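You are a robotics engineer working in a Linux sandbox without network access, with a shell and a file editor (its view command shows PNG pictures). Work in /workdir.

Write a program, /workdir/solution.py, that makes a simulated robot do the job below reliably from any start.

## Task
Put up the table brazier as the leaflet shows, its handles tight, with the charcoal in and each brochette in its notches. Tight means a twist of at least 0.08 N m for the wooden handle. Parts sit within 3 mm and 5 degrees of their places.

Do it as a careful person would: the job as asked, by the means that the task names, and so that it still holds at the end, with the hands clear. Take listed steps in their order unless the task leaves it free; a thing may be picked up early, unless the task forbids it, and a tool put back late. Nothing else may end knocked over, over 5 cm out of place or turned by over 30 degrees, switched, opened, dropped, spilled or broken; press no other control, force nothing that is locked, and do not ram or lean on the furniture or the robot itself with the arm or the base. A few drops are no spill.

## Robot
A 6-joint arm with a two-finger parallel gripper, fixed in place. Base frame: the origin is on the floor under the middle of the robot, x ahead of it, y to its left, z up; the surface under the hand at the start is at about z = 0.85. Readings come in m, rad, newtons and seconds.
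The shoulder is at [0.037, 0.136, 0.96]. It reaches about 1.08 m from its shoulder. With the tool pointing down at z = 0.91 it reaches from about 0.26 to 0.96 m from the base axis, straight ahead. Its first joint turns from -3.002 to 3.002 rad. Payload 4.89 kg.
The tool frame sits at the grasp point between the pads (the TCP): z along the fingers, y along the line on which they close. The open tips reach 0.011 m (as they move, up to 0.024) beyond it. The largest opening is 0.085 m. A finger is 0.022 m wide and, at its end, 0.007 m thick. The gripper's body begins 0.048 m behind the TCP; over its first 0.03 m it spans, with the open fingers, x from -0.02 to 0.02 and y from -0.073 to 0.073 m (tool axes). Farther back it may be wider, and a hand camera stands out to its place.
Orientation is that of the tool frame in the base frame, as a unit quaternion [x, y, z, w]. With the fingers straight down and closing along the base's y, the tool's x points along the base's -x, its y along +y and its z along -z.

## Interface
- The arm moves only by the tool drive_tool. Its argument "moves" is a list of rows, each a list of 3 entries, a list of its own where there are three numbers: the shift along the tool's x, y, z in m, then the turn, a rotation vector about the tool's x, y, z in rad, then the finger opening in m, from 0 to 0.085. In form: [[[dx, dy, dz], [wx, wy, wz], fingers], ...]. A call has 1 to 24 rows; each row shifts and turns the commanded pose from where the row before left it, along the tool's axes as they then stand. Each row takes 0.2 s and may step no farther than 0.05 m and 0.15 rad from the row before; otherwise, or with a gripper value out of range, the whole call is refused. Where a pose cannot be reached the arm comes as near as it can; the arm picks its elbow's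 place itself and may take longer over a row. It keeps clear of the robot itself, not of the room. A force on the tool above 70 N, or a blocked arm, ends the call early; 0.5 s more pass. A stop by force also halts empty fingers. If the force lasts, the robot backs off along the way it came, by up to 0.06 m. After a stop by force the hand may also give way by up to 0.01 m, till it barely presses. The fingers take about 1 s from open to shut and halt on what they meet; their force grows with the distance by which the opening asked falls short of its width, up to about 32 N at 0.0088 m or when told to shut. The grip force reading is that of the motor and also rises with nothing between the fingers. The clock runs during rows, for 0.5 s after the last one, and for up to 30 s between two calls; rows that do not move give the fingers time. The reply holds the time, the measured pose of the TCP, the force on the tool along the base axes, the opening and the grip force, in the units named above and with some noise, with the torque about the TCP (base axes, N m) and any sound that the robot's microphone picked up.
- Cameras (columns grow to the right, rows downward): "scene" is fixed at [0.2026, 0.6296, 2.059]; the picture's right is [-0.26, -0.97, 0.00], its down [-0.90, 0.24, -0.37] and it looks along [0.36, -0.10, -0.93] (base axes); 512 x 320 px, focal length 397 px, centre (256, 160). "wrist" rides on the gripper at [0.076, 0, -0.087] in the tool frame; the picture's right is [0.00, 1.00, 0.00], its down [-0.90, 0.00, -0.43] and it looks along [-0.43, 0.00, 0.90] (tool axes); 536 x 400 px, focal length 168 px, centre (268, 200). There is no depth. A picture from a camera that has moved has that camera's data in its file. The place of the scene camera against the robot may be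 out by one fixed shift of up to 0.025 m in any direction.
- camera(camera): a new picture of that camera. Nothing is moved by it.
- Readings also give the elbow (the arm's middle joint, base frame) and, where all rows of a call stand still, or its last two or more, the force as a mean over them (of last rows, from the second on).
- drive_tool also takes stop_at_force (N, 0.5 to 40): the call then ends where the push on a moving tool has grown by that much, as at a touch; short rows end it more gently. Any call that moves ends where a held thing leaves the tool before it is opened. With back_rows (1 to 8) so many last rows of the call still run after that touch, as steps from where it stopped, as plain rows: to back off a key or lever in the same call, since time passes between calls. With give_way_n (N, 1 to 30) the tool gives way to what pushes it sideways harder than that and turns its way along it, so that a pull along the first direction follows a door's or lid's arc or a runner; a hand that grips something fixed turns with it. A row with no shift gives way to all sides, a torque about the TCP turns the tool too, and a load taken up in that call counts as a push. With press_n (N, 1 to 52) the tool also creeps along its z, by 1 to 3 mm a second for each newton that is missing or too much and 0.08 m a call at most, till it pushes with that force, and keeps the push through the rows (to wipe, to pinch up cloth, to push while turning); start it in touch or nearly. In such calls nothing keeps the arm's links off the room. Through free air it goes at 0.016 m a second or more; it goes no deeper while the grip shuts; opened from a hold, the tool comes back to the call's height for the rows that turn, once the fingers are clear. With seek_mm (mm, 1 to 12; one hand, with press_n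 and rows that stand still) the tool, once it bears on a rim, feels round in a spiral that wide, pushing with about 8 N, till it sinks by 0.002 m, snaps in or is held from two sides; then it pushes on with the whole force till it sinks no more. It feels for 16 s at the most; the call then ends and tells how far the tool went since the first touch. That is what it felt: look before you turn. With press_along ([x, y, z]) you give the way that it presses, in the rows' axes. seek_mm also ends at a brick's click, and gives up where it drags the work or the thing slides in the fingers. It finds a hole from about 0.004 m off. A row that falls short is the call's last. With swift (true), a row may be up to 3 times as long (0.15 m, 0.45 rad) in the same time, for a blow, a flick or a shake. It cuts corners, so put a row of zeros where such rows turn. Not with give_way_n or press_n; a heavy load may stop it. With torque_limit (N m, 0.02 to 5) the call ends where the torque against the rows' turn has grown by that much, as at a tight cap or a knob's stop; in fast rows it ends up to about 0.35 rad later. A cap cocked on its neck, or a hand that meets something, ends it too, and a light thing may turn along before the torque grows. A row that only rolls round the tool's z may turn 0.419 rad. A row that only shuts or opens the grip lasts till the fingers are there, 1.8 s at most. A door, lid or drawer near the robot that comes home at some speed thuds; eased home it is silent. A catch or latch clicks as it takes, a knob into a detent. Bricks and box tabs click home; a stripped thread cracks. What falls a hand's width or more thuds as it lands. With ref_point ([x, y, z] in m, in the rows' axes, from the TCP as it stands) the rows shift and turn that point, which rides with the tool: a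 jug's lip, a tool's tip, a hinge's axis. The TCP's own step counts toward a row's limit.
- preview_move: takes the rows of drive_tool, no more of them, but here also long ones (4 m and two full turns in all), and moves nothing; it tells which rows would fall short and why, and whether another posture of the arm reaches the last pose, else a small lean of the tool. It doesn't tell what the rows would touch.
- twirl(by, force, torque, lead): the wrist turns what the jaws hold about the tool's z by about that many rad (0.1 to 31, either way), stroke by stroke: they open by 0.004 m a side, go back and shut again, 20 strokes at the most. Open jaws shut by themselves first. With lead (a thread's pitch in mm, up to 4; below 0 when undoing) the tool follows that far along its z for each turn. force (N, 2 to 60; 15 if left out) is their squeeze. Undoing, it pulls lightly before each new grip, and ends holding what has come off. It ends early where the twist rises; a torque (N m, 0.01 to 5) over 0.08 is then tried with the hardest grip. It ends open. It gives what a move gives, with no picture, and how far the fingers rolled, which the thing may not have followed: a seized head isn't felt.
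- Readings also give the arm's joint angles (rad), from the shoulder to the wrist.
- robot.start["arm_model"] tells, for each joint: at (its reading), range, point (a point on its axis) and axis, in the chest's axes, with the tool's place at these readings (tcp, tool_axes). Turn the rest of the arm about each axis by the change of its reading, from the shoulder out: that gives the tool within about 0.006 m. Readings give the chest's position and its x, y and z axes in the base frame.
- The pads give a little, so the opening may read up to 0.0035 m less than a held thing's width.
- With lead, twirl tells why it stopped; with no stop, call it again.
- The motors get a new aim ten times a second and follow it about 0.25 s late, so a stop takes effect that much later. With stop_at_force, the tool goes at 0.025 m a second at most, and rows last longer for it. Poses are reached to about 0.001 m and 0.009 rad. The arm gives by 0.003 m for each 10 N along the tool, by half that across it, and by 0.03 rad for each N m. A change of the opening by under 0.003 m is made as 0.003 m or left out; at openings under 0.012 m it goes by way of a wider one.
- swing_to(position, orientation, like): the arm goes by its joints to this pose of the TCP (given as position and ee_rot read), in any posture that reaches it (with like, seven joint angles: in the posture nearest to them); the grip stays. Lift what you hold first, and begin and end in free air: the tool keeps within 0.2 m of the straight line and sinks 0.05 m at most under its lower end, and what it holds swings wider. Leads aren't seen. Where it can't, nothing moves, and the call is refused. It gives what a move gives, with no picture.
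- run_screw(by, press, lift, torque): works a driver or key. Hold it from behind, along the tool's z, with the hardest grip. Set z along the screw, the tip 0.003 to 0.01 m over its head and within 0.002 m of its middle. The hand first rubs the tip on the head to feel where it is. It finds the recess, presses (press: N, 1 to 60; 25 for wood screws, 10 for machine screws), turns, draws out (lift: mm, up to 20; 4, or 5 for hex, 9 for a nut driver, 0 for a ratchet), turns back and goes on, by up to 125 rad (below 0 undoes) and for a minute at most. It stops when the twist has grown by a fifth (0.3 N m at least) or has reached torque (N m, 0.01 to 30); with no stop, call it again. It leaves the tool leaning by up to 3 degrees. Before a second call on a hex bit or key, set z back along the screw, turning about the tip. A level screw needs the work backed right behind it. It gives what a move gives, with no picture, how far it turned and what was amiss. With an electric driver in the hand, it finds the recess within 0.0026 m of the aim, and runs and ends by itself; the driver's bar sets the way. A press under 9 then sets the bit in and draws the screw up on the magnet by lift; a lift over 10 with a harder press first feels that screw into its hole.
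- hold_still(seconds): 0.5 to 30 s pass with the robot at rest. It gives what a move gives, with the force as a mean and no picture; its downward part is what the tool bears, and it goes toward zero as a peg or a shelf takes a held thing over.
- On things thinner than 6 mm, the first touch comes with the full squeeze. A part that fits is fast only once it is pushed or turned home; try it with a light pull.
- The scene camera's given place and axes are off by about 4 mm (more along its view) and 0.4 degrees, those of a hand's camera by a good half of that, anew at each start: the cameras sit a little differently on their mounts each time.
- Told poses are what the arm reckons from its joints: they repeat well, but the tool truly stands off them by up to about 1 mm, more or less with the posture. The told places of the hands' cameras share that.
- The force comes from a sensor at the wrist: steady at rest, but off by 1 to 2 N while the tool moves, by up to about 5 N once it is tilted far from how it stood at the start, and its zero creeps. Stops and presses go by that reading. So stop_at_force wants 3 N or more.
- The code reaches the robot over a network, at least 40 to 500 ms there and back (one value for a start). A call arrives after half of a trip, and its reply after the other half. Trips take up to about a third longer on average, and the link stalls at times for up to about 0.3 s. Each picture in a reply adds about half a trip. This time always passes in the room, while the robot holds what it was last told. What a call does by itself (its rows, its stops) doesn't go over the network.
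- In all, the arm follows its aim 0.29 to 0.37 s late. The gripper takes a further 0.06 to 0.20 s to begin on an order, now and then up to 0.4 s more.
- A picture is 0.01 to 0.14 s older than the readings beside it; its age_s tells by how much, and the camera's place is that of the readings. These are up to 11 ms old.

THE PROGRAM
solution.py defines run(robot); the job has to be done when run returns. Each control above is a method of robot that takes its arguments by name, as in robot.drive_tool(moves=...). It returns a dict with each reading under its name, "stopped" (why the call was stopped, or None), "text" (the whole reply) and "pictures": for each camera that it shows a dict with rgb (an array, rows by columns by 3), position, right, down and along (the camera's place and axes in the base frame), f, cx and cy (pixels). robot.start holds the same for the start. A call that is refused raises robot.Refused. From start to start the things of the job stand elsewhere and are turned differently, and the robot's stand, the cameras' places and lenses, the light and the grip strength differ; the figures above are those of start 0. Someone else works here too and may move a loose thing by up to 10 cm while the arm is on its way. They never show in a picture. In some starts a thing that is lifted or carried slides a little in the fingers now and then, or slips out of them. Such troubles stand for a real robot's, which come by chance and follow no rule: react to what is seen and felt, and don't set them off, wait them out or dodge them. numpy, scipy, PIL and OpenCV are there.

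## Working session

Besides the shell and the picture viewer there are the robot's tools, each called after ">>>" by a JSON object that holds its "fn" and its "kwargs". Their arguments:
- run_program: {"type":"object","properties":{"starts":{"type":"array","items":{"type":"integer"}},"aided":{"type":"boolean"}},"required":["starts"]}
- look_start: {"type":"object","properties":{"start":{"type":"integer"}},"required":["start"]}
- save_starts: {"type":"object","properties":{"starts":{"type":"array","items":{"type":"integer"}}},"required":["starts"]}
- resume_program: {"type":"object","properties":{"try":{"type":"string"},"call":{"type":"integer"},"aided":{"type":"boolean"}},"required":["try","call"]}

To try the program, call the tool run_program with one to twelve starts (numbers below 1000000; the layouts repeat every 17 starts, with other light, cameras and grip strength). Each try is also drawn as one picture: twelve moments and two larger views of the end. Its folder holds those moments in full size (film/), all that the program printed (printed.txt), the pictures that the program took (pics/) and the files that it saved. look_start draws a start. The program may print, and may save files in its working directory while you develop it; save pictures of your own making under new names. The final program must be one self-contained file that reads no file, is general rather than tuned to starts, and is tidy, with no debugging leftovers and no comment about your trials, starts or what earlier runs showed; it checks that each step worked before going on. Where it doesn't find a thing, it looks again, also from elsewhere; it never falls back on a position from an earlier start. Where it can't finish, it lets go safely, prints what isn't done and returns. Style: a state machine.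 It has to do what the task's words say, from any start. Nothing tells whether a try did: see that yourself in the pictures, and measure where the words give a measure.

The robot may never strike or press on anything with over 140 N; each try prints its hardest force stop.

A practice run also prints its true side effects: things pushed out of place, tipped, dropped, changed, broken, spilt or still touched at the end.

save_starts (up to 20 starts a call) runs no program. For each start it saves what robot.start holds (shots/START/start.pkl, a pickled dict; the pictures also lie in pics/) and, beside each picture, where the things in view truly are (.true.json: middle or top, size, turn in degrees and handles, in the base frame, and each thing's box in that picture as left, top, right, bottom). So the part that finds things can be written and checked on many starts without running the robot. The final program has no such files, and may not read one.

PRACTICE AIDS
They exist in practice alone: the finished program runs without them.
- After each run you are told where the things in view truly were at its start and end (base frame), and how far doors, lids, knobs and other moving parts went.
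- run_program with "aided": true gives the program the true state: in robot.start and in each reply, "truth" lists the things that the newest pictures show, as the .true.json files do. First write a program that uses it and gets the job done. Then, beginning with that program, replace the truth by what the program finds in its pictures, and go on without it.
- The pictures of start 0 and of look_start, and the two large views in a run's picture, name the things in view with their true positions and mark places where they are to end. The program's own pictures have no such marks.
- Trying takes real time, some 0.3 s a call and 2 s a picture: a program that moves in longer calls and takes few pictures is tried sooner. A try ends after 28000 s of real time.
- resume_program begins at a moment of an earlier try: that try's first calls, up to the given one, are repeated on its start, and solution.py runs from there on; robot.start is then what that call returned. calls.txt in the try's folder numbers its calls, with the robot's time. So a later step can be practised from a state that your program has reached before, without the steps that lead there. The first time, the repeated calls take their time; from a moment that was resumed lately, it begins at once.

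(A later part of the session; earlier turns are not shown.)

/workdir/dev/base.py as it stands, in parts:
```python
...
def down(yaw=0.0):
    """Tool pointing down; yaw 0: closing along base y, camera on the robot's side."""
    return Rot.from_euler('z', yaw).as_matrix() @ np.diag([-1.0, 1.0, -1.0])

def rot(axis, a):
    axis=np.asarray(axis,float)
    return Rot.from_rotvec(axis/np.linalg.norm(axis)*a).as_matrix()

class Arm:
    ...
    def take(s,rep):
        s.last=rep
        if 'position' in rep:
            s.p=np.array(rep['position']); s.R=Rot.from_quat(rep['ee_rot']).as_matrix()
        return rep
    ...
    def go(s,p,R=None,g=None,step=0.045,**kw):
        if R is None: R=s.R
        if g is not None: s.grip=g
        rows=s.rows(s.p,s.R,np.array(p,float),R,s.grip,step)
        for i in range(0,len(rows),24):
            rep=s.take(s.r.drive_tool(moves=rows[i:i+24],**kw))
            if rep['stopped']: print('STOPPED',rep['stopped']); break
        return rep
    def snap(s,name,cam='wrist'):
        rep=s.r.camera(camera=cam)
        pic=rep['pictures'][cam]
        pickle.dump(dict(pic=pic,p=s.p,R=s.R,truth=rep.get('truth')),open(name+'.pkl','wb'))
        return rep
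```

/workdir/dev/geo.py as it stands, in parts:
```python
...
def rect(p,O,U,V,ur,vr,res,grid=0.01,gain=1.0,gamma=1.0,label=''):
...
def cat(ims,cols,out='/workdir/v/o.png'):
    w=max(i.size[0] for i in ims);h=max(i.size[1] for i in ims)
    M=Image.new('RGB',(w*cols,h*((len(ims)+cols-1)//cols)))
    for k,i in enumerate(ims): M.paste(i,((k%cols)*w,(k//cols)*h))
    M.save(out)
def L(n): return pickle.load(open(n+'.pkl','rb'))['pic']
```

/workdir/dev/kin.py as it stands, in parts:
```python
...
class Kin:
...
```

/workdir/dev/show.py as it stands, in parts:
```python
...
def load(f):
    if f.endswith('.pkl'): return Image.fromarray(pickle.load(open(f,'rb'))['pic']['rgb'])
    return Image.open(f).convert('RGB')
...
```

View /workdir/v/o.png

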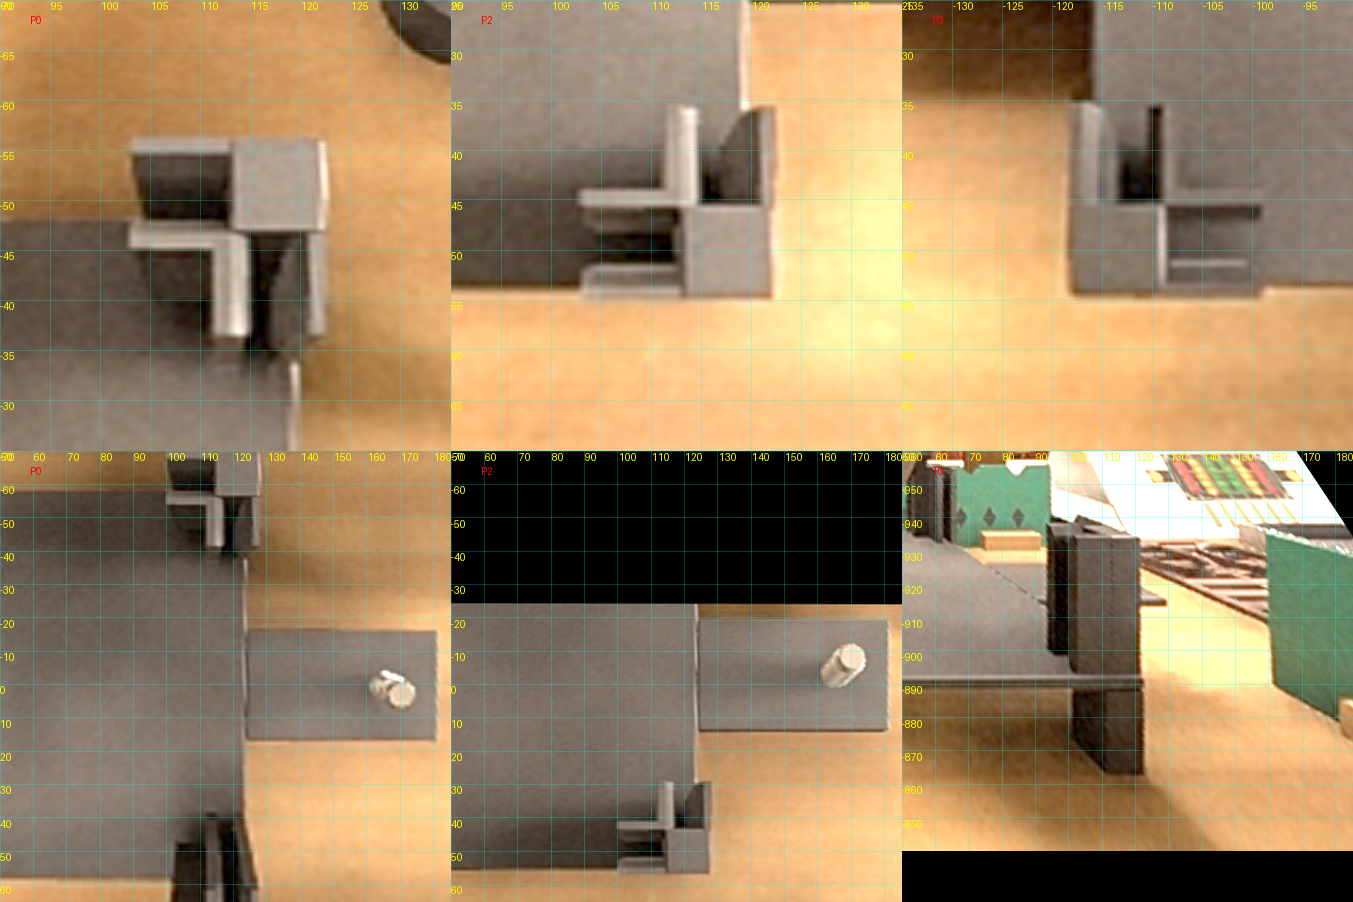

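```bash
cd /workdir && mkdir -p src && cat > src/00_head.py <<'E'
"""Puts up the table brazier: pan, grate, charcoal, end plates, sides, handles, brochettes.

Every part has a small solid model. Its edges are fitted to pictures of the hand camera,
on the table before it is taken, in the fingers before it is set down, and in its place
afterwards. All lengths are in metres unless a name or a comment says millimetres.
"""
import itertools
import math

import cv2
import numpy as np
from scipy.spatial import ConvexHull
from scipy.spatial.transform import Rotation

MM = 0.001
DEG = math.pi / 180
EX, EY, EZ = np.eye(3)


# ---------------------------------------------------------------- poses (4 x 4 matrices)

def unit(v):
    return np.asarray(v, float) / max(np.linalg.norm(v), 1e-12)


def pose(position=(0, 0, 0), axes=None):
    matrix = np.eye(4)
    matrix[:3, 3] = position
    if axes is not None:
        matrix[:3, :3] = axes
    return matrix


def shift(x=0.0, y=0.0, z=0.0):
    return pose((x, y, z))


def turn(axis, angle):
    return pose(axes=Rotation.from_rotvec(unit(axis) * angle).as_matrix())


def nudge(twist):
    """The pose made of a shift and a rotation vector."""
    return pose(twist[:3], Rotation.from_rotvec(twist[3:]).as_matrix())


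def inverse(matrix):
    return pose(-matrix[:3, :3].T @ matrix[:3, 3], matrix[:3, :3].T)


def carry(matrix, points):
    return np.asarray(points) @ matrix[:3, :3].T + matrix[:3, 3]


def between(first, second):
    """Shift and rotation vector that lead from one pose to another, in the first one's axes."""
    step = inverse(first) @ second
    return np.r_[step[:3, 3], Rotation.from_matrix(step[:3, :3]).as_rotvec()]


def heading(vector):
    return math.atan2(vector[1], vector[0])


def angle_between(first, second):
    return math.acos(np.clip(unit(first) @ unit(second), -1, 1))


def wrap(angle, period=2 * math.pi):
    return (angle + period / 2) % period - period / 2


def raised(matrix, height):
    return shift(z=height) @ matrix


def upright_hand(yaw=0.0):
    """Fingers straight down; at yaw 0 they close along y and the camera is on the robot's side."""
    return turn(EZ, yaw) @ pose(axes=np.diag([-1.0, 1.0, -1.0]))

E
cat > src/10_shape.py <<'E'

# ---------------------------------------------------------------- solid models

def box(xs, ys, zs):
    """Corner points of a box given by its ranges in millimetres."""
    return np.array(list(itertools.product(xs, ys, zs)), float) * MM


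def lathe(profile, centre=(0, 0), sides=24):
    """Points of a convex body of revolution about z; profile holds (radius, z) in millimetres."""
    angles = np.arange(sides) * 2 * math.pi / sides
    return np.array([(centre[0] + r * math.cos(a), centre[1] + r * math.sin(a), z)
                     for r, z in profile for a in angles]) * MM


def mirrored(solids, signs=((1, 1), (1, -1), (-1, 1), (-1, -1))):
    return [points * (sx, sy, 1) for sx, sy in signs for points in solids]


class Shape:
    """A rigid thing made of convex solids, with sample points along its edges."""

    def __init__(self, solids, marks=(), spacing=2.0 * MM):
        self.solids = list(solids)
        self.corners = np.vstack(self.solids + [line for line, _ in marks])
        self.planes = []
        edges = []
        first = 0
        for points in self.solids:
            hull = ConvexHull(points)
            self.planes.append(np.unique(hull.equations.round(7), axis=0))
            for face, neighbours in enumerate(hull.neighbors):
                for k, other in enumerate(neighbours):
                    one, two = hull.equations[face, :3], hull.equations[other, :3]
                    if other > face and one @ two < 0.9999:
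                        a, b = np.delete(hull.simplices[face], k) + first
                        edges.append((a, b, one, two, one @ two < 0.85))
            first += len(points)
        for line, normal in marks:
            normal = np.asarray(normal, float)
            edges += [(first + i, first + (i + 1) % len(line), normal, normal, True)
                      for i in range(len(line))]
            first += len(line)
        rows = []
        for a, b, one, two, sharp in edges:
            count = round(np.linalg.norm(self.corners[a] - self.corners[b]) / spacing + 0.2)
            rows += [(a, b, (i + 0.5) / count, *one, *two, sharp) for i in range(count)]
        rows = np.array(rows)
        start, end = self.corners[rows[:, 0].astype(int)], self.corners[rows[:, 1].astype(int)]
        points = start + rows[:, 2:3] * (end - start)
        one, two = rows[:, 3:6], rows[:, 6:9]
        outward = (one + two) / np.linalg.norm(one + two, axis=1, keepdims=True)
        buried = np.zeros(len(points), bool)
        for side in (one, two):
            buried |= self.contains(points + 0.15 * MM * side - 0.05 * MM * outward)
        keep = ~buried
        self.rows = rows[keep]
        self.points, self.one, self.two = points[keep], one[keep], two[keep]
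        self.sharp = rows[keep, 9] > 0
        self.along = ((end - start) / np.linalg.norm(end - start, axis=1, keepdims=True))[keep]
        self.bounds = [(s.mean(0), np.linalg.norm(s - s.mean(0), axis=1).max()) for s in self.solids]

    def depth(self, points):
        """How deep the points lie in the thing; below zero, about how far they are from it."""
        return np.max([-(points @ p[:, :3].T + p[:, 3]).max(1) for p in self.planes], axis=0)

    def contains(self, points):
        return self.depth(points) > 0

    def hides(self, eye, points, margin=-0.05 * MM):
        """Which of the points the thing, grown by the margin, hides from the eye."""
        rays = points - eye
        lengths = np.linalg.norm(rays, axis=1)
        hidden = np.zeros(len(points), bool)
        for planes, (middle, radius) in zip(self.planes, self.bounds):
            offset = middle - eye
            reach = radius + 2 * max(margin, 0)
            near = np.flatnonzero((offset @ offset - (rays @ offset / lengths) ** 2 < reach ** 2) & ~hidden)
            if not len(near):
                continue
            slope = rays[near] @ planes[:, :3].T
            slope[np.abs(slope) < 1e-12] = 1e-12
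            at = (margin - planes[:, :3] @ eye - planes[:, 3]) / slope
            enter = np.where(slope < 0, at, 0).max(1)
            leave = np.where(slope > 0, at, 1).min(1)
            hidden[near] = np.maximum(enter, 0) < np.minimum(leave, 1)
        return hidden

    def shown(self, eye):
        """Indices of the edge points that show from the eye, and which of them are outline."""
        to_eye = eye - self.points
        first, second = (self.one * to_eye).sum(1) > 0, (self.two * to_eye).sum(1) > 0
        outline = first != second
        index = np.flatnonzero(outline | (first & second & self.sharp))
        index = index[~self.hides(eye, self.points[index])]
        return index, outline[index]

E
cat > dev/fitdims.py <<'E'
"""development: fit model dimensions together with the camera's correction"""
import sys,pickle,glob
exec(open('/workdir/src/00_head.py').read()); exec(open('/workdir/src/10_shape.py').read())
from PIL import Image, ImageDraw
class V:
    def __init__(s,f):
        d=pickle.load(open(f,'rb')); p=d['pic']; s.name=f.split('/')[-1][:-4]
        s.told=pose(p['position'],Rotation.from_matrix(np.array([p['right'],p['down'],p['along']]).T).as_matrix())
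        s.f=p['f']; s.c=np.array([p['cx'],p['cy']])-.5; s.rgb=p['rgb']; s.im=cv2.GaussianBlur(p['rgb'].astype('f4'),(0,0),0.6)
        s.tool=pose(d['p'],d['R']); s.width=d.get('width',0.085)
    def px(s,X,f=None): return X[:,:2]/X[:,2:3]*(f or s.f)+s.c
def match(v,uv,n,R):
    t=np.c_[-n[:,1],n[:,0]]; ds=np.arange(-R-1,R+1.01,0.5)
    prof=0
    for k in (-1,0,1):
        q=(uv[:,None]+ds[None,:,None]*n[:,None]+k*t[:,None]).astype('f4')
        prof=prof+cv2.remap(v.im,q[...,0],q[...,1],cv2.INTER_CUBIC)/3
    g=np.linalg.norm(prof[:,2:]-prof[:,:-2],axis=2); d=ds[1:-1]
    pk=(g[:,1:-1]>=g[:,:-2])&(g[:,1:-1]>=g[:,2:])
    sc=np.sqrt(g[:,1:-1])*pk*np.exp(-0.5*(d[1:-1]/(0.7*R))**2)
    i=sc.argmax(1)+1; r=np.arange(len(uv))
    a,b,c=g[r,i-1],g[r,i],g[r,i+1]
    off=d[i]+0.25*(a-c)/np.minimum(a-2*b+c,-1e-6)
    return off,b*(sc.max(1)>0)
def gmask(uv):
    u=np.abs(uv[:,0]-267.5);w=uv[:,1]
    return (uv[:,0]>3)&(uv[:,0]<532)&(w>3)&(w<310)&~((u>52)&(w>218)&(u<95+(w-218)*1.3))
def fit(views,build,dims,free,cam,camfree=True,occl=(),sched=(5,4,3,2,1.5,1.5,1.5),thr=8,camprior=1.0,maxd=0.3,tool=False,mask=gmask,per=None):
    """build(dims)->(solids,marks) in the world (or the tool's) frame; dims in mm"""
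    dims=dict(dims); cam=np.array(cam,float)
    def corners(d):
        so,ma=build(d); return np.vstack(list(so)+[l for l,_ in ma])
    for R in sched:
        sh=Shape(*build(dims)); C0=sh.corners
        dC=[(corners({**dims,k:dims[k]+0.01})-C0)/0.01 for k in free]
        ia,ib,tt=sh.rows[:,0].astype(int),sh.rows[:,1].astype(int),sh.rows[:,2:3]
        J=[];E=[];W=[];info=[]
        for v in views:
            T=v.told@nudge(cam)
            if tool: T=MOUNT@nudge(cam)
            idx,_=sh.shown(T[:3,3])
            for o in occl: idx=idx[~o.hides(T[:3,3],sh.points[idx],0.001)]
            Ti=inverse(T); X=carry(Ti,sh.points[idx]); ok=(X[:,2]>0.02)&(np.linalg.norm(X,axis=1)<maxd); idx=idx[ok];X=X[ok]
            uv=v.px(X); ok=mask(uv); idx,X,uv=idx[ok],X[ok],uv[ok]
            if len(idx)==0: info.append(None); continue
            t=v.px(X+1e-4*sh.along[idx]@Ti[:3,:3].T)-uv; t/=np.linalg.norm(t,axis=1,keepdims=True); n=np.c_[-t[:,1],t[:,0]]
            off,g=match(v,uv,n,R)
            G=np.c_[n*v.f/X[:,2:3],-(n*X[:,:2]).sum(1)*v.f/X[:,2]**2]
            Jc=np.c_[-G,-np.cross(X,G)]*1e-3
            Jd=np.array([(((d[ia[idx]]*(1-tt[idx])+d[ib[idx]]*tt[idx])@Ti[:3,:3].T)*G).sum(1) for d in dC]).T.reshape(len(idx),len(free))
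            w=np.minimum(g/30,1)*(g>thr)/(1+(off/(0.35*R))**2)
            J.append(np.c_[Jc*camfree,Jd]);E.append(off);W.append(w);info.append((uv,n,off,w))
        J=np.vstack(J);E=np.concatenate(E);W=np.concatenate(W)
        H=J.T@(J*W[:,None])+np.diag([0.05]*6+[0.3]*len(free)); x=np.linalg.solve(H,J.T@(W*E))
        cam=between(np.eye(4),nudge(cam)@nudge(x[:6]*1e-3))
        for k,d in zip(free,x[6:]): dims[k]+=d
    print('rms',np.sqrt((W*E**2).sum()/W.sum()).round(3),'n',len(E),'cam',(cam*1e3).round(2))
    print({k:round(float(dims[k]),2) for k in free})
    return dims,cam,info
def draw(views,info,sel,crop=(0,0,536,300),s=3,cols=2,out='/workdir/v/o.png',gamma=0.75):
    ims=[]
    for v,i in zip(views,info):
        if v.name not in sel: continue
        I=Image.fromarray((255*(v.rgb/255.)**gamma).astype('u1')).crop(crop); I=I.resize((int(I.size[0]*s),int(I.size[1]*s)),Image.BICUBIC); d=ImageDraw.Draw(I)
        if i is not None:
            for (u,w),ww in zip((i[0]+.5-crop[:2])*s,i[3]): d.rectangle([u-.5,w-.5,u+.5,w+.5],fill='cyan' if ww>0.2 else 'red')
        d.text((3,3),v.name,fill='yellow'); ims.append(I)
    w,h=ims[0].size; M=Image.new('RGB',(w*min(cols,len(ims)),h*((len(ims)+cols-1)//cols)))
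    for k,i in enumerate(ims): M.paste(i,((k%cols)*w,(k//cols)*h))
    M.save(out)
c_,s_=math.cos(math.radians(25.5)),math.sin(math.radians(25.5))
E
cat > dev/g1.py <<'E'
exec(open('/workdir/dev/fitdims.py').read())
views=[V(f) for f in sorted(glob.glob('/workdir/runs/004_start14/[FPT]*.pkl'))]
def build(d):
    q=[box((d['cx0'],d['X']),(d['cy0'],d['Y']),(d['zf'],d['zt'])),
       box((d['so'],d['X']),(d['fy'],d['cy0']),(d['zf'],d['zt'])),
       box((d['fx'],d['cx0']),(d['eo'],d['Y']),(d['zf'],d['zt'])),
       box((d['si0'],d['si1']),(d['fy'],d['cy0']),(d['zf'],d['zt'])),
       box((d['fx'],d['cx0']),(d['ei0'],d['ei1']),(d['zf'],d['zt'])),
       box((d['lx'],d['X']),(d['ly'],d['Y']),(862,d['zb']))]
    so=mirrored(q)+[box((-d['X'],d['X']),(-d['Y'],d['Y']),(d['zb'],d['zf']))]
    so+=mirrored([box((-d['tw'],d['tw']),(d['Y'],d['TY']),(d['tb'],d['tz'])),lathe([(d['sr'],d['tz']),(d['sr'],d['sz'])],(0,d['sy']),16)],((1,1),(1,-1)))
    T=shift(d['x']*MM,d['y']*MM)@turn(EZ,d['yaw']*1e-3)
    return [carry(T,s) for s in so],[]
dims=dict(x=592,y=315,yaw=0,X=55.8,Y=120.8,zf=892,zb=889,zt=934,cx0=46.5,cy0=111.5,so=54.5,eo=119.5,fy=101.5,fx=36.5,si0=44.7,si1=46.4,ei0=109.7,ei1=111.4,lx=44,ly=109,tw=15.5,TY=176,tb=889,tz=891.9,sr=3,sz=904,sy=160)
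d,cam,info=fit(views,build,dims,['x','y','yaw','zf','X','Y','tw','TY','tz'],np.zeros(6))
d,cam,info=fit(views,build,d,list(dims),cam,sched=(3,2,2,1.5,1.5,1.2,1.2,1.2))
pickle.dump((d,cam),open('/workdir/dev/g1.pkl','wb'))
draw(views,info,['P0','T1','F3','F8'],crop=(118,20,418,240),s=3)
for v in views[:3]: print((inverse(v.tool)@v.told).round(4))
E
python3 dev/g1.py
```

```text
rms 0.414 n 17656 cam [-1.19 -0.23 -0.45 -6.76 -3.43 -2.67]
{'x': 592.07, 'y': 315.15, 'yaw': -0.48, 'zf': 892.49, 'X': 55.78, 'Y': 120.37, 'tw': 15.93, 'TY': 175.47, 'tz': 892.31}
rms 0.3 n 17159 cam [-1.13  0.61 -0.76 -3.83 -4.02 -2.67]
{'x': 592.06, 'y': 315.33, 'yaw': -0.45, 'X': 55.74, 'Y': 120.38, 'zf': 892.93, 'zb': 889.22, 'zt': 934.78, 'cx0': 46.12, 'cy0': 111.11, 'so': 55.46, 'eo': 120.38, 'fy': 101.13, 'fx': 36.02, 'si0': 44.47, 'si1': 46.29, 'ei0': 109.46, 'ei1': 112.33, 'lx': 44.68, 'ly': 109.28, 'tw': 15.97, 'TY': 175.43, 'tb': 889.99, 'tz': 892.82, 'sr': 3.15, 'sz': 906.83, 'sy': 160.08}
[[ 1.100e-03 -9.024e-01 -4.308e-01  7.570e-02]
 [ 1.000e+00  1.100e-03  2.000e-04  4.000e-04]
 [ 3.000e-04 -4.308e-01  9.024e-01 -8.780e-02]
 [ 0.000e+00  0.000e+00  0.000e+00  1.000e+00]]
[[-9.000e-04 -9.009e-01 -4.340e-01  7.600e-02]
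 [ 1.000e+00 -1.100e-03  1.000e-04  3.000e-04]
 [-6.000e-04 -4.340e-01  9.009e-01 -8.800e-02]
 [ 0.000e+00  0.000e+00  0.000e+00  1.000e+00]]
[[ 1.300e-03 -9.024e-01 -4.310e-01  7.610e-02]
 [ 1.000e+00  5.000e-04  2.000e-03 -3.000e-04]
 [-1.600e-03 -4.310e-01  9.023e-01 -8.790e-02]
 [ 0.000e+00  0.000e+00  0.000e+00  1.000e+00]]
```

View /workdir/v/o.png

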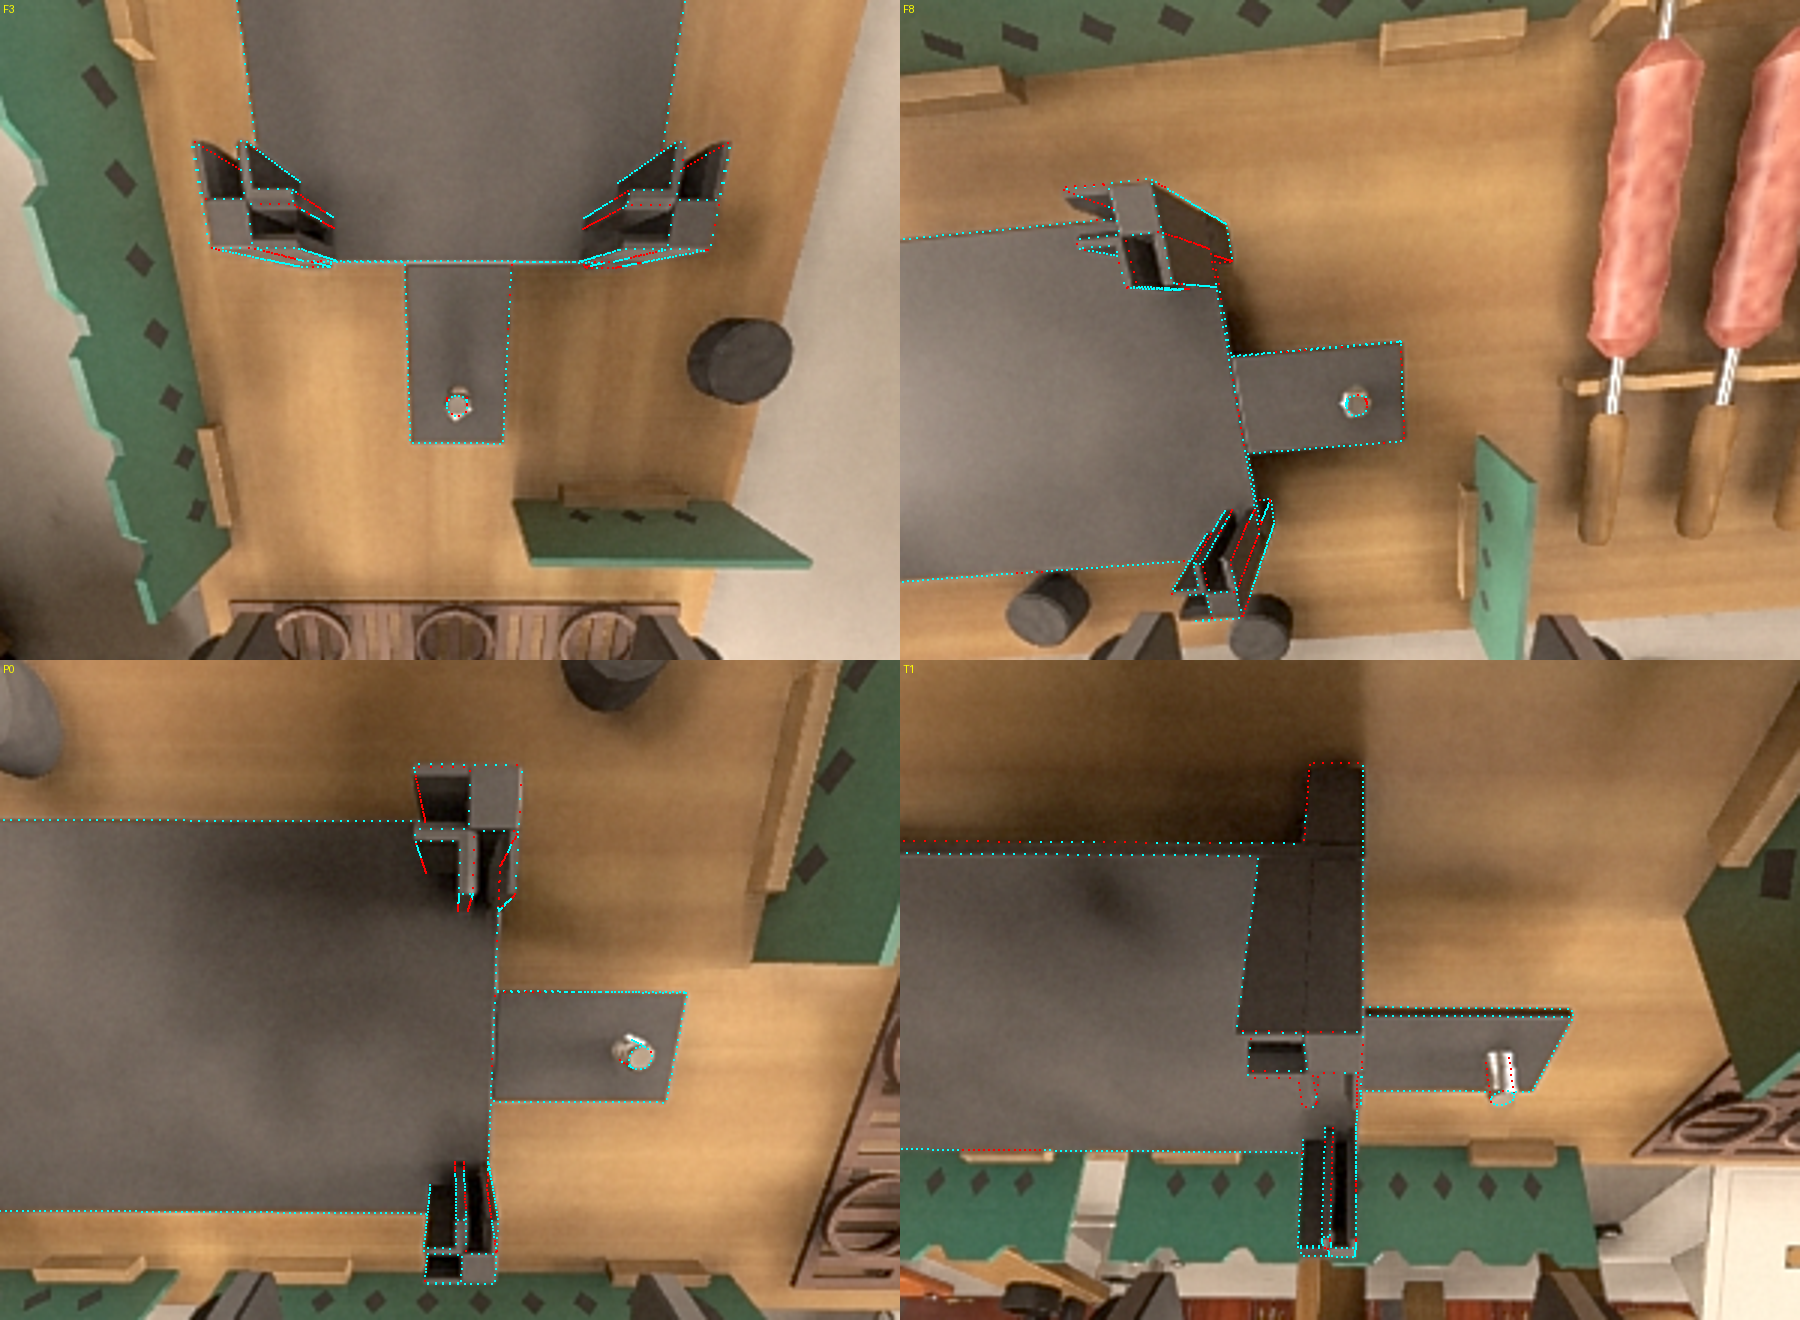

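```bash
cd /workdir && cat >> dev/geo.py <<'E'
from scipy.spatial.transform import Rotation as _R
def LC(n,cam,dz=0):
    p=dict(L(n)); A=np.array([p['right'],p['down'],p['along']]).T
    p['position']=np.array(p['position'])+A@cam[:3]+[0,0,dz]; A=A@_R.from_rotvec(cam[3:]).as_matrix()
    p['right'],p['down'],p['along']=A.T; return p
E
cd runs/004_start14; python3 - <<'E'
import sys; sys.path.insert(0,'/workdir/dev')
from geo import *
d,cam=pickle.load(open('/workdir/dev/g1.pkl','rb'))
F=np.array([0.592,0.3153,0]); C=lambda n: LC(n,cam,-0.0008)
ims=[rect(C('G0'),F+[0,0.3,.866],[1,0,0],[0,1,0],(-0.115,0.115),(-0.05,0.05),0.00025,0.01,1.2,0.8,'G0'),
rect(C('G3'),F+[0,0.3,.866],[1,0,0],[0,1,0],(-0.115,0.115),(-0.05,0.05),0.00025,0.01,1.2,0.8,'G3'),
rect(C('T1'),F+[0.101,0.12,0],[0,1,0],[0,0,-1],(-0.115,0.115),(-0.94,-0.84),0.00025,0.01,1.2,0.8,'T1 side'),
rect(C('G0'),F+[-0.068,0.207,0],[1,0,0],[0,0,-1],(-0.115,0.115),(-0.94,-0.84),0.00025,0.01,1.2,0.8,'G0 end'),
rect(C('B0'),F+[0,-0.33,.878],[1,0,0],[0,1,0],(-0.09,0.14),(0.02,0.12),0.00025,0.01,1.2,0.8,'B0'),
rect(C('B1'),F+[0,-0.33,.878],[1,0,0],[0,1,0],(-0.09,0.14),(-0.05,0.05),0.00025,0.01,1.2,0.8,'B1'),
rect(C('B3'),F+[0,-0.33,.878],[1,0,0],[0,1,0],(-0.09,0.14),(-0.14,-0.04),0.00025,0.01,1.2,0.8,'B3'),
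rect(C('H0'),F+[0,0,.862],[0,1,0],[1,0,0],(-0.45,-0.22),(-0.22,-0.12),0.00025,0.01,1.2,0.8,'H0'),
]
cat(ims,2)
E
```

```text
(no output)
```

View /workdir/v/o.png

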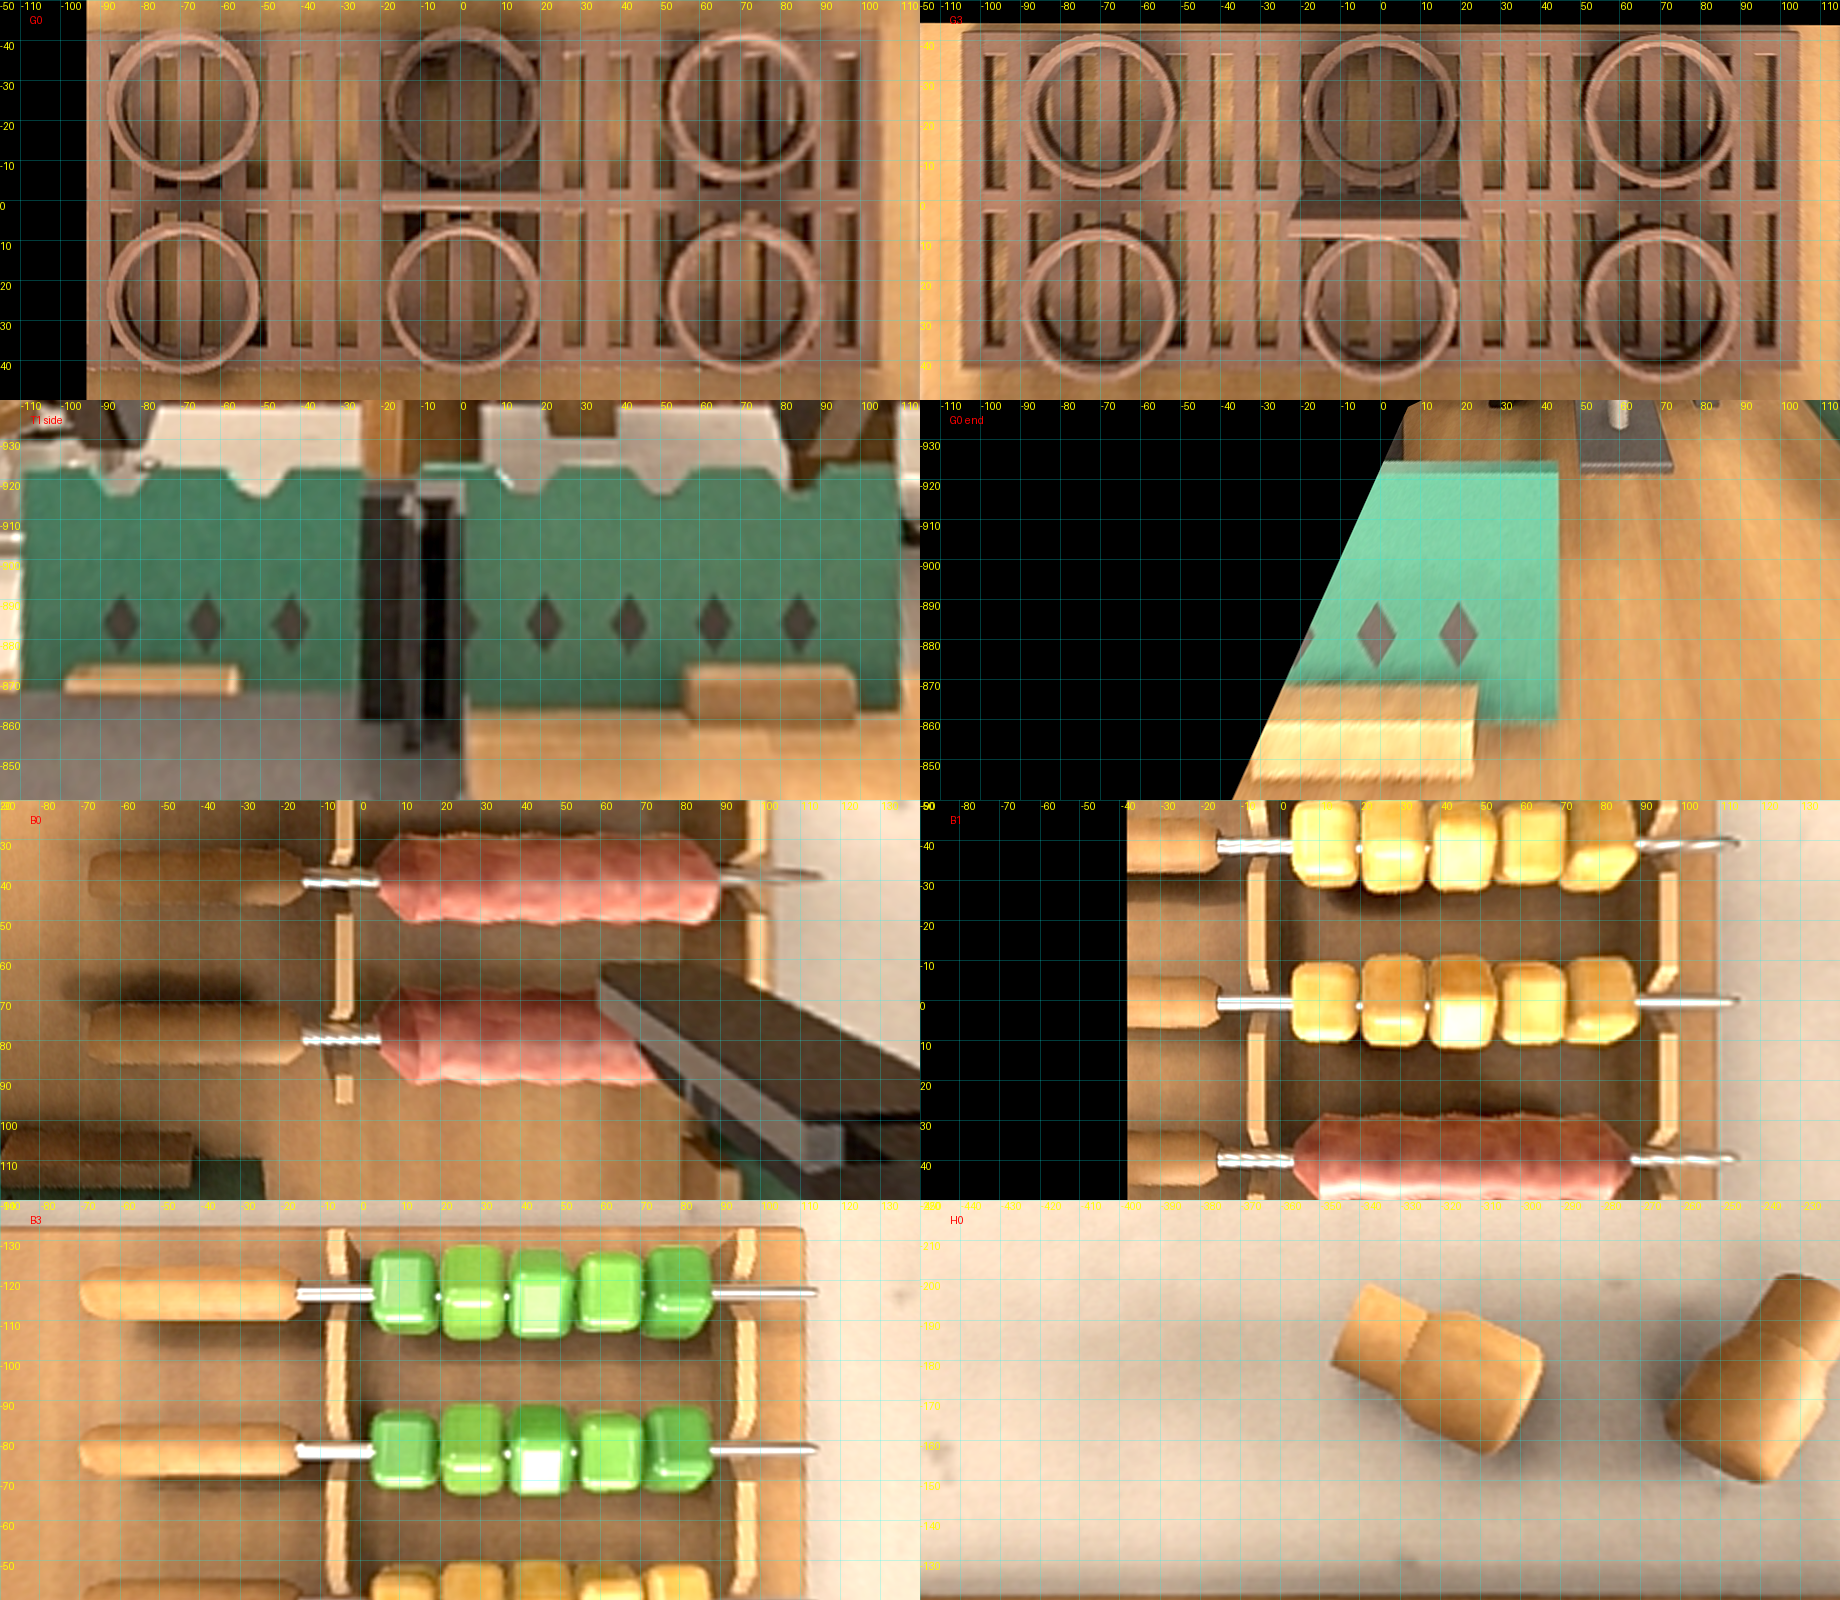

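```bash
cd /workdir && sed -i "s/pickle.dump(dict(pic=pic,p=s.p,R=s.R,truth=rep.get('truth'))/pickle.dump(dict(pic=pic,p=s.p,R=s.R,width=s.last['width'],truth=rep.get('truth'))/" dev/base.py && cat > dev/e3.py <<'E'
def tilted(az,tilt,spin=0.0):
    return rot([0,0,1],az)@rot([0,1,0],-tilt)@down(spin)
def run(robot):
    a=Arm(robot); k=Kin(robot.start); d=math.radians
    F=np.array([0.592,0.315,0])
    def show(n,rep): print(n,rep['t'],rep['position'],rep['ee_rot'],rep['ft_force'],rep['wrist_torque'],rep['width'],rep['finger_force'],rep['stopped'],[ (x,rep[x]) for x in rep if x not in ('stopped', 'text', 't', 'position', 'ee_rot', 'ft_force', 'wrist_torque', 'width', 'finger_force', 'joint angles', 'elbow', "joints allow a turn about the tool's z of", 'chest position', 'chest axes', 'truth', 'pictures')])
    def still(n=1,g=None):
        if g is not None: a.grip=g
        return a.take(robot.drive_tool(moves=[[[0,0,0],[0,0,0],a.grip]]*n))
    a.go([0.40,-0.2,1.0],down(0))
    for i in range(4): show('zero',still())
    for i in range(3): show('hold',robot.hold_still(seconds=0.5))
    for i in range(3): p=robot.camera(camera='wrist')['pictures']['wrist']; print(p['position'],p['right'],p['along'])
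    for i in range(6): show('x+0.3mm',a.take(robot.drive_tool(moves=[[[-0.0003,0,0],[0,0,0],a.grip]])))
    for i in range(6): show('y+-10mm',a.take(robot.drive_tool(moves=[[[0,0.01*(-1)**i,0],[0,0,0],a.grip]])))
    for i in range(4): show('z+-10mm',a.take(robot.drive_tool(moves=[[[0,0,0.01*(-1)**i],[0,0,0],a.grip]])))
    for i in range(4): show('rz 0.003',a.take(robot.drive_tool(moves=[[[0,0,0],[0,0,0.003],a.grip]])))
    a.go([0.33,0.3,0.91],down(0))
    a.go([0.33,0.55,0.91],down(0))
    for w in (0.085,0.07,0.055,0.04,0.03,0.02,0.012,0.0):
        show('w',still(1,w)); a.snap('W%02d'%round(w*1000))
    robot.camera(camera='scene')
    show('touch',a.go([0.33,0.55,0.86],down(0),step=0.005,stop_at_force=4)); show('after',still(3))
    a.go([0.33,0.55,0.95],down(0),0.085)
    a.go([0.40,0.05,0.95],down(0))
    H=F+[-0.18,-0.342,0.864]
    for i,(az,t) in enumerate([(0,0),(d(60),d(25)),(d(-60),d(25)),(d(0),d(30))]):
        R=tilted(az,t); p=H-R@np.array([0.05,0,0.04]); a.go(p+[0,0,0.03],R); a.go(p,R); a.snap(f'H{i}')
    a.go([0.45,0.3,1.0],down(0))
    Bq=np.array([0.44,0.324,0.86])
    for i,(az,t) in enumerate([(0,0),(d(0),d(35))]):
        R=tilted(az,t); p=Bq-R@np.array([0.05,0,0.04]); a.go(p+[0,0,0.03],R); a.go(p,R); a.snap(f'Q{i}')
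    # pan by the middle of its near long wall
    a.go([0.5,0.6,1.0],down(0),0.025)
    R=rot([0,1,0],-d(10))@down(0)
    tip=np.array([0.592,0.73-0.042,0.8675])
    p=tip-R[:,2]*0.024
    a.go(p+[0,0,0.05],R); a.snap('A0'); show('pre',a.go(p,R)); a.snap('A1')
    show('close',still(1,0.0)); show('close',still(3)); a.snap('A2')
    show('lift',a.go(p+[-0.02,-0.02,0.07],R,step=0.01)); show('still',still(4)); r=a.snap('A3'); print([t for t in r['truth'] if 'pan' in t['name']])
    show('move',a.go([0.45,0.55,1.0],down(d(45)))); show('still',still(4)); r=a.snap('A4'); print([t for t in r['truth'] if 'pan' in t['name']])
    robot.camera(camera='scene')
    show('move',a.go([0.592-0.042,0.315,0.98],down(d(-90)))); show('still',still(4)); r=a.snap('A5'); print([t for t in r['truth'] if 'pan' in t['name']])
    robot.camera(camera='scene')
E
cat dev/base.py dev/kin.py dev/e3.py > solution.py
```

```text
(no output)
```

>>> {"fn": "run_program", "kwargs": {"starts": [14], "aided": true}}

```text
start 14: the program ran to its end; ended at 116 s after 92 calls; force stops 0; side effects: none; picture: runs/005_start14/film.png
truly, at the start (base frame, m): brazier frame middle [0.592, 0.315, 0.898], turned -90.0 degrees; ash pan middle [0.592, 0.73, 0.87], turned 0.0 degrees; fire grate middle [0.592, 0.615, 0.873], turned 0.0 degrees; charcoal briquette middle [0.492, 0.465, 0.872], turned -90.0 degrees; charcoal briquette middle [0.399, 0.422, 0.86], turned -154.0 degrees; charcoal briquette middle [0.44, 0.324, 0.86], turned -163.0 degrees; charcoal briquette middle [0.397, 0.267, 0.86], turned 138.0 degrees; charcoal briquette middle [0.507, 0.299, 0.872], turned -100.0 degrees; charcoal briquette middle [0.489, 0.206, 0.872], turned -163.0 degrees; end plate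 middle [0.524, 0.522, 0.892], turned 0.0 degrees; notched side middle [0.693, 0.435, 0.892], turned -90.0 degrees; end plate middle [0.524, 0.106, 0.892], turned 0.0 degrees; notched side middle [0.693, 0.195, 0.892], turned -90.0 degrees; kefta brochette middle [0.615, 0.063, 0.878], turned -90.0 degrees; chicken brochette middle [0.616, -0.015, 0.878], turned -90.0 degrees; pepper brochette middle [0.616, -0.093, 0.878], turned -90.0 degrees
truly, at the end (base frame, m): brazier frame middle [0.592, 0.315, 0.898], turned -90.0 degrees; ash pan middle [0.59, 0.727, 0.87], turned 0.0 degrees; fire grate middle [0.592, 0.615, 0.873], turned 0.0 degrees; charcoal briquette middle [0.492, 0.465, 0.872], turned -90.0 degrees; charcoal briquette middle [0.399, 0.422, 0.86], turned -154.0 degrees; charcoal briquette middle [0.44, 0.324, 0.86], turned -163.0 degrees; charcoal briquette middle [0.397, 0.267, 0.86], turned 138.0 degrees; charcoal briquette middle [0.507, 0.299, 0.872], turned -100.0 degrees; charcoal briquette middle [0.489, 0.206, 0.872], turned -163.0 degrees; end plate middle [0.524, 0.522, 0.892], turned 0.0 degrees; notched side middle [0.693, 0.435, 0.892], turned -90.0 degrees; end plate middle [0.524, 0.106, 0.892], turned 0.0 degrees; notched side middle [0.693, 0.195, 0.892], turned -90.0 degrees; chicken brochette middle [0.616, -0.015, 0.878], turned -90.0 degrees; chicken brochette middle [0.616, -0.054, 0.878], turned -90.0 degrees; kefta brochette middle [0.615, 0.024, 0.878], turned -90.0 degrees
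 got
touch 57.6 [0.3295, 0.5504, 0.8741] [0.0, 1.0, 0.0, 0.0] [0.7, 0.0, 1.3] [0.03, 0.09, 0.0] 0.0 33.5 stopped in row 10: the force on the tool changed by as much as was asked; the commanded pose now lies on the row's line, as far along as the tool got [('stopped in row 10', "the force on the tool changed by as much as was asked; the commanded pose now lies on the row's line, as far along as the tool got")]
after 59.2 [0.3295, 0.5504, 0.8741] [0.0, 1.0, 0.0, 0.0] [0.5, -0.2, 0.5] [0.04, 0.07, 0.0] 0.0 32.9 None [('mean force', [0.52, -0.17, 0.71])]
pre 96.1 [0.5875, 0.6875, 0.891] [0.001, 0.996, 0.002, 0.086] [0.0, -0.7, 0.2] [0.1, 0.0, 0.03] 0.0256 0.1 None []
close 98.5 [0.5875, 0.6871, 0.891] [0.002, 0.996, 0.002, 0.087] [-0.3, -0.6, 0.1] [0.03, 0.15, 0.04] 0.0029 38.7 None [('mean force', [0.07, -0.56, 0.28])]
close 100.0 [0.5876, 0.6872, 0.8909] [0.002, 0.996, 0.002, 0.088] [-0.5, -1.2, 1.8] [0.07, 0.27, 0.01] 0.0029 39.6 None [('mean force', [-0.4, -0.7, 0.33])]
STOPPED stopped in row 5: the held thing left the tool; the commanded pose is now the measured one
lift 102.1 [0.5763, 0.6762, 0.9334] [0.001, 0.996, 0.001, 0.087] [-0.2, -0.5, 0.1] [0.06, -0.01, 0.0] 0.0 35.5 stopped in row 5: the held thing left the tool; the commanded pose is now the measured one [('stopped in row 5', 'the held thing left the tool; the commanded pose is now the measured one')]
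still 103.9 [0.5763, 0.6761, 0.9333] [0.001, 0.996, 0.001, 0.086] [0.2, 0.2, -0.1] [-0.01, 0.04, -0.01] 0.0 35.4 None [('mean force', [0.1, -0.03, -0.03])]
[{'name': 'ash pan', 'centre': [0.59, 0.727, 0.87], 'size': [0.21, 0.085, 0.016], 'yaw': 0.0, 'tilt': 0, 'foot_top_z': [0.862, 0.878]}]
move 106.4 [0.4494, 0.5503, 0.9993] [-0.382, 0.924, 0.001, 0.002] [0.1, -0.4, 0.3] [0.04, 0.02, -0.01] 0.0 35.5 None []
still 108.2 [0.4499, 0.5507, 0.9996] [-0.383, 0.924, 0.0, 0.001] [-0.4, -0.2, 0.1] [0.03, -0.05, 0.01] 0.0 35.3 None [('mean force', [-0.22, 0.03, -0.01])]
[{'name': 'ash pan', 'centre': [0.59, 0.727, 0.87], 'size': [0.21, 0.085, 0.016], 'yaw': 0.0, 'tilt': 0, 'foot_top_z': [0.862, 0.878]}]
move 113.4 [0.5497, 0.3139, 0.9798] [0.708, 0.706, -0.002, 0.002] [-0.1, 0.6, -0.3] [-0.08, 0.0, 0.01] 0.0 35.1 None []
still 115.1 [0.5493, 0.3143, 0.9795] [0.706, 0.708, -0.002, 0.001] [0.0, 0.2, -0.1] [-0.01, 0.02, 0.0] 0.0 35.4 None [('mean force', [0.08, 0.31, -0.25])]
[{'name': 'ash pan', 'centre': [0.59, 0.727, 0.87], 'size': [0.21, 0.085, 0.016], 'yaw': 0.0, 'tilt': 0, 'foot_top_z': [0.862, 0.878]}]
```

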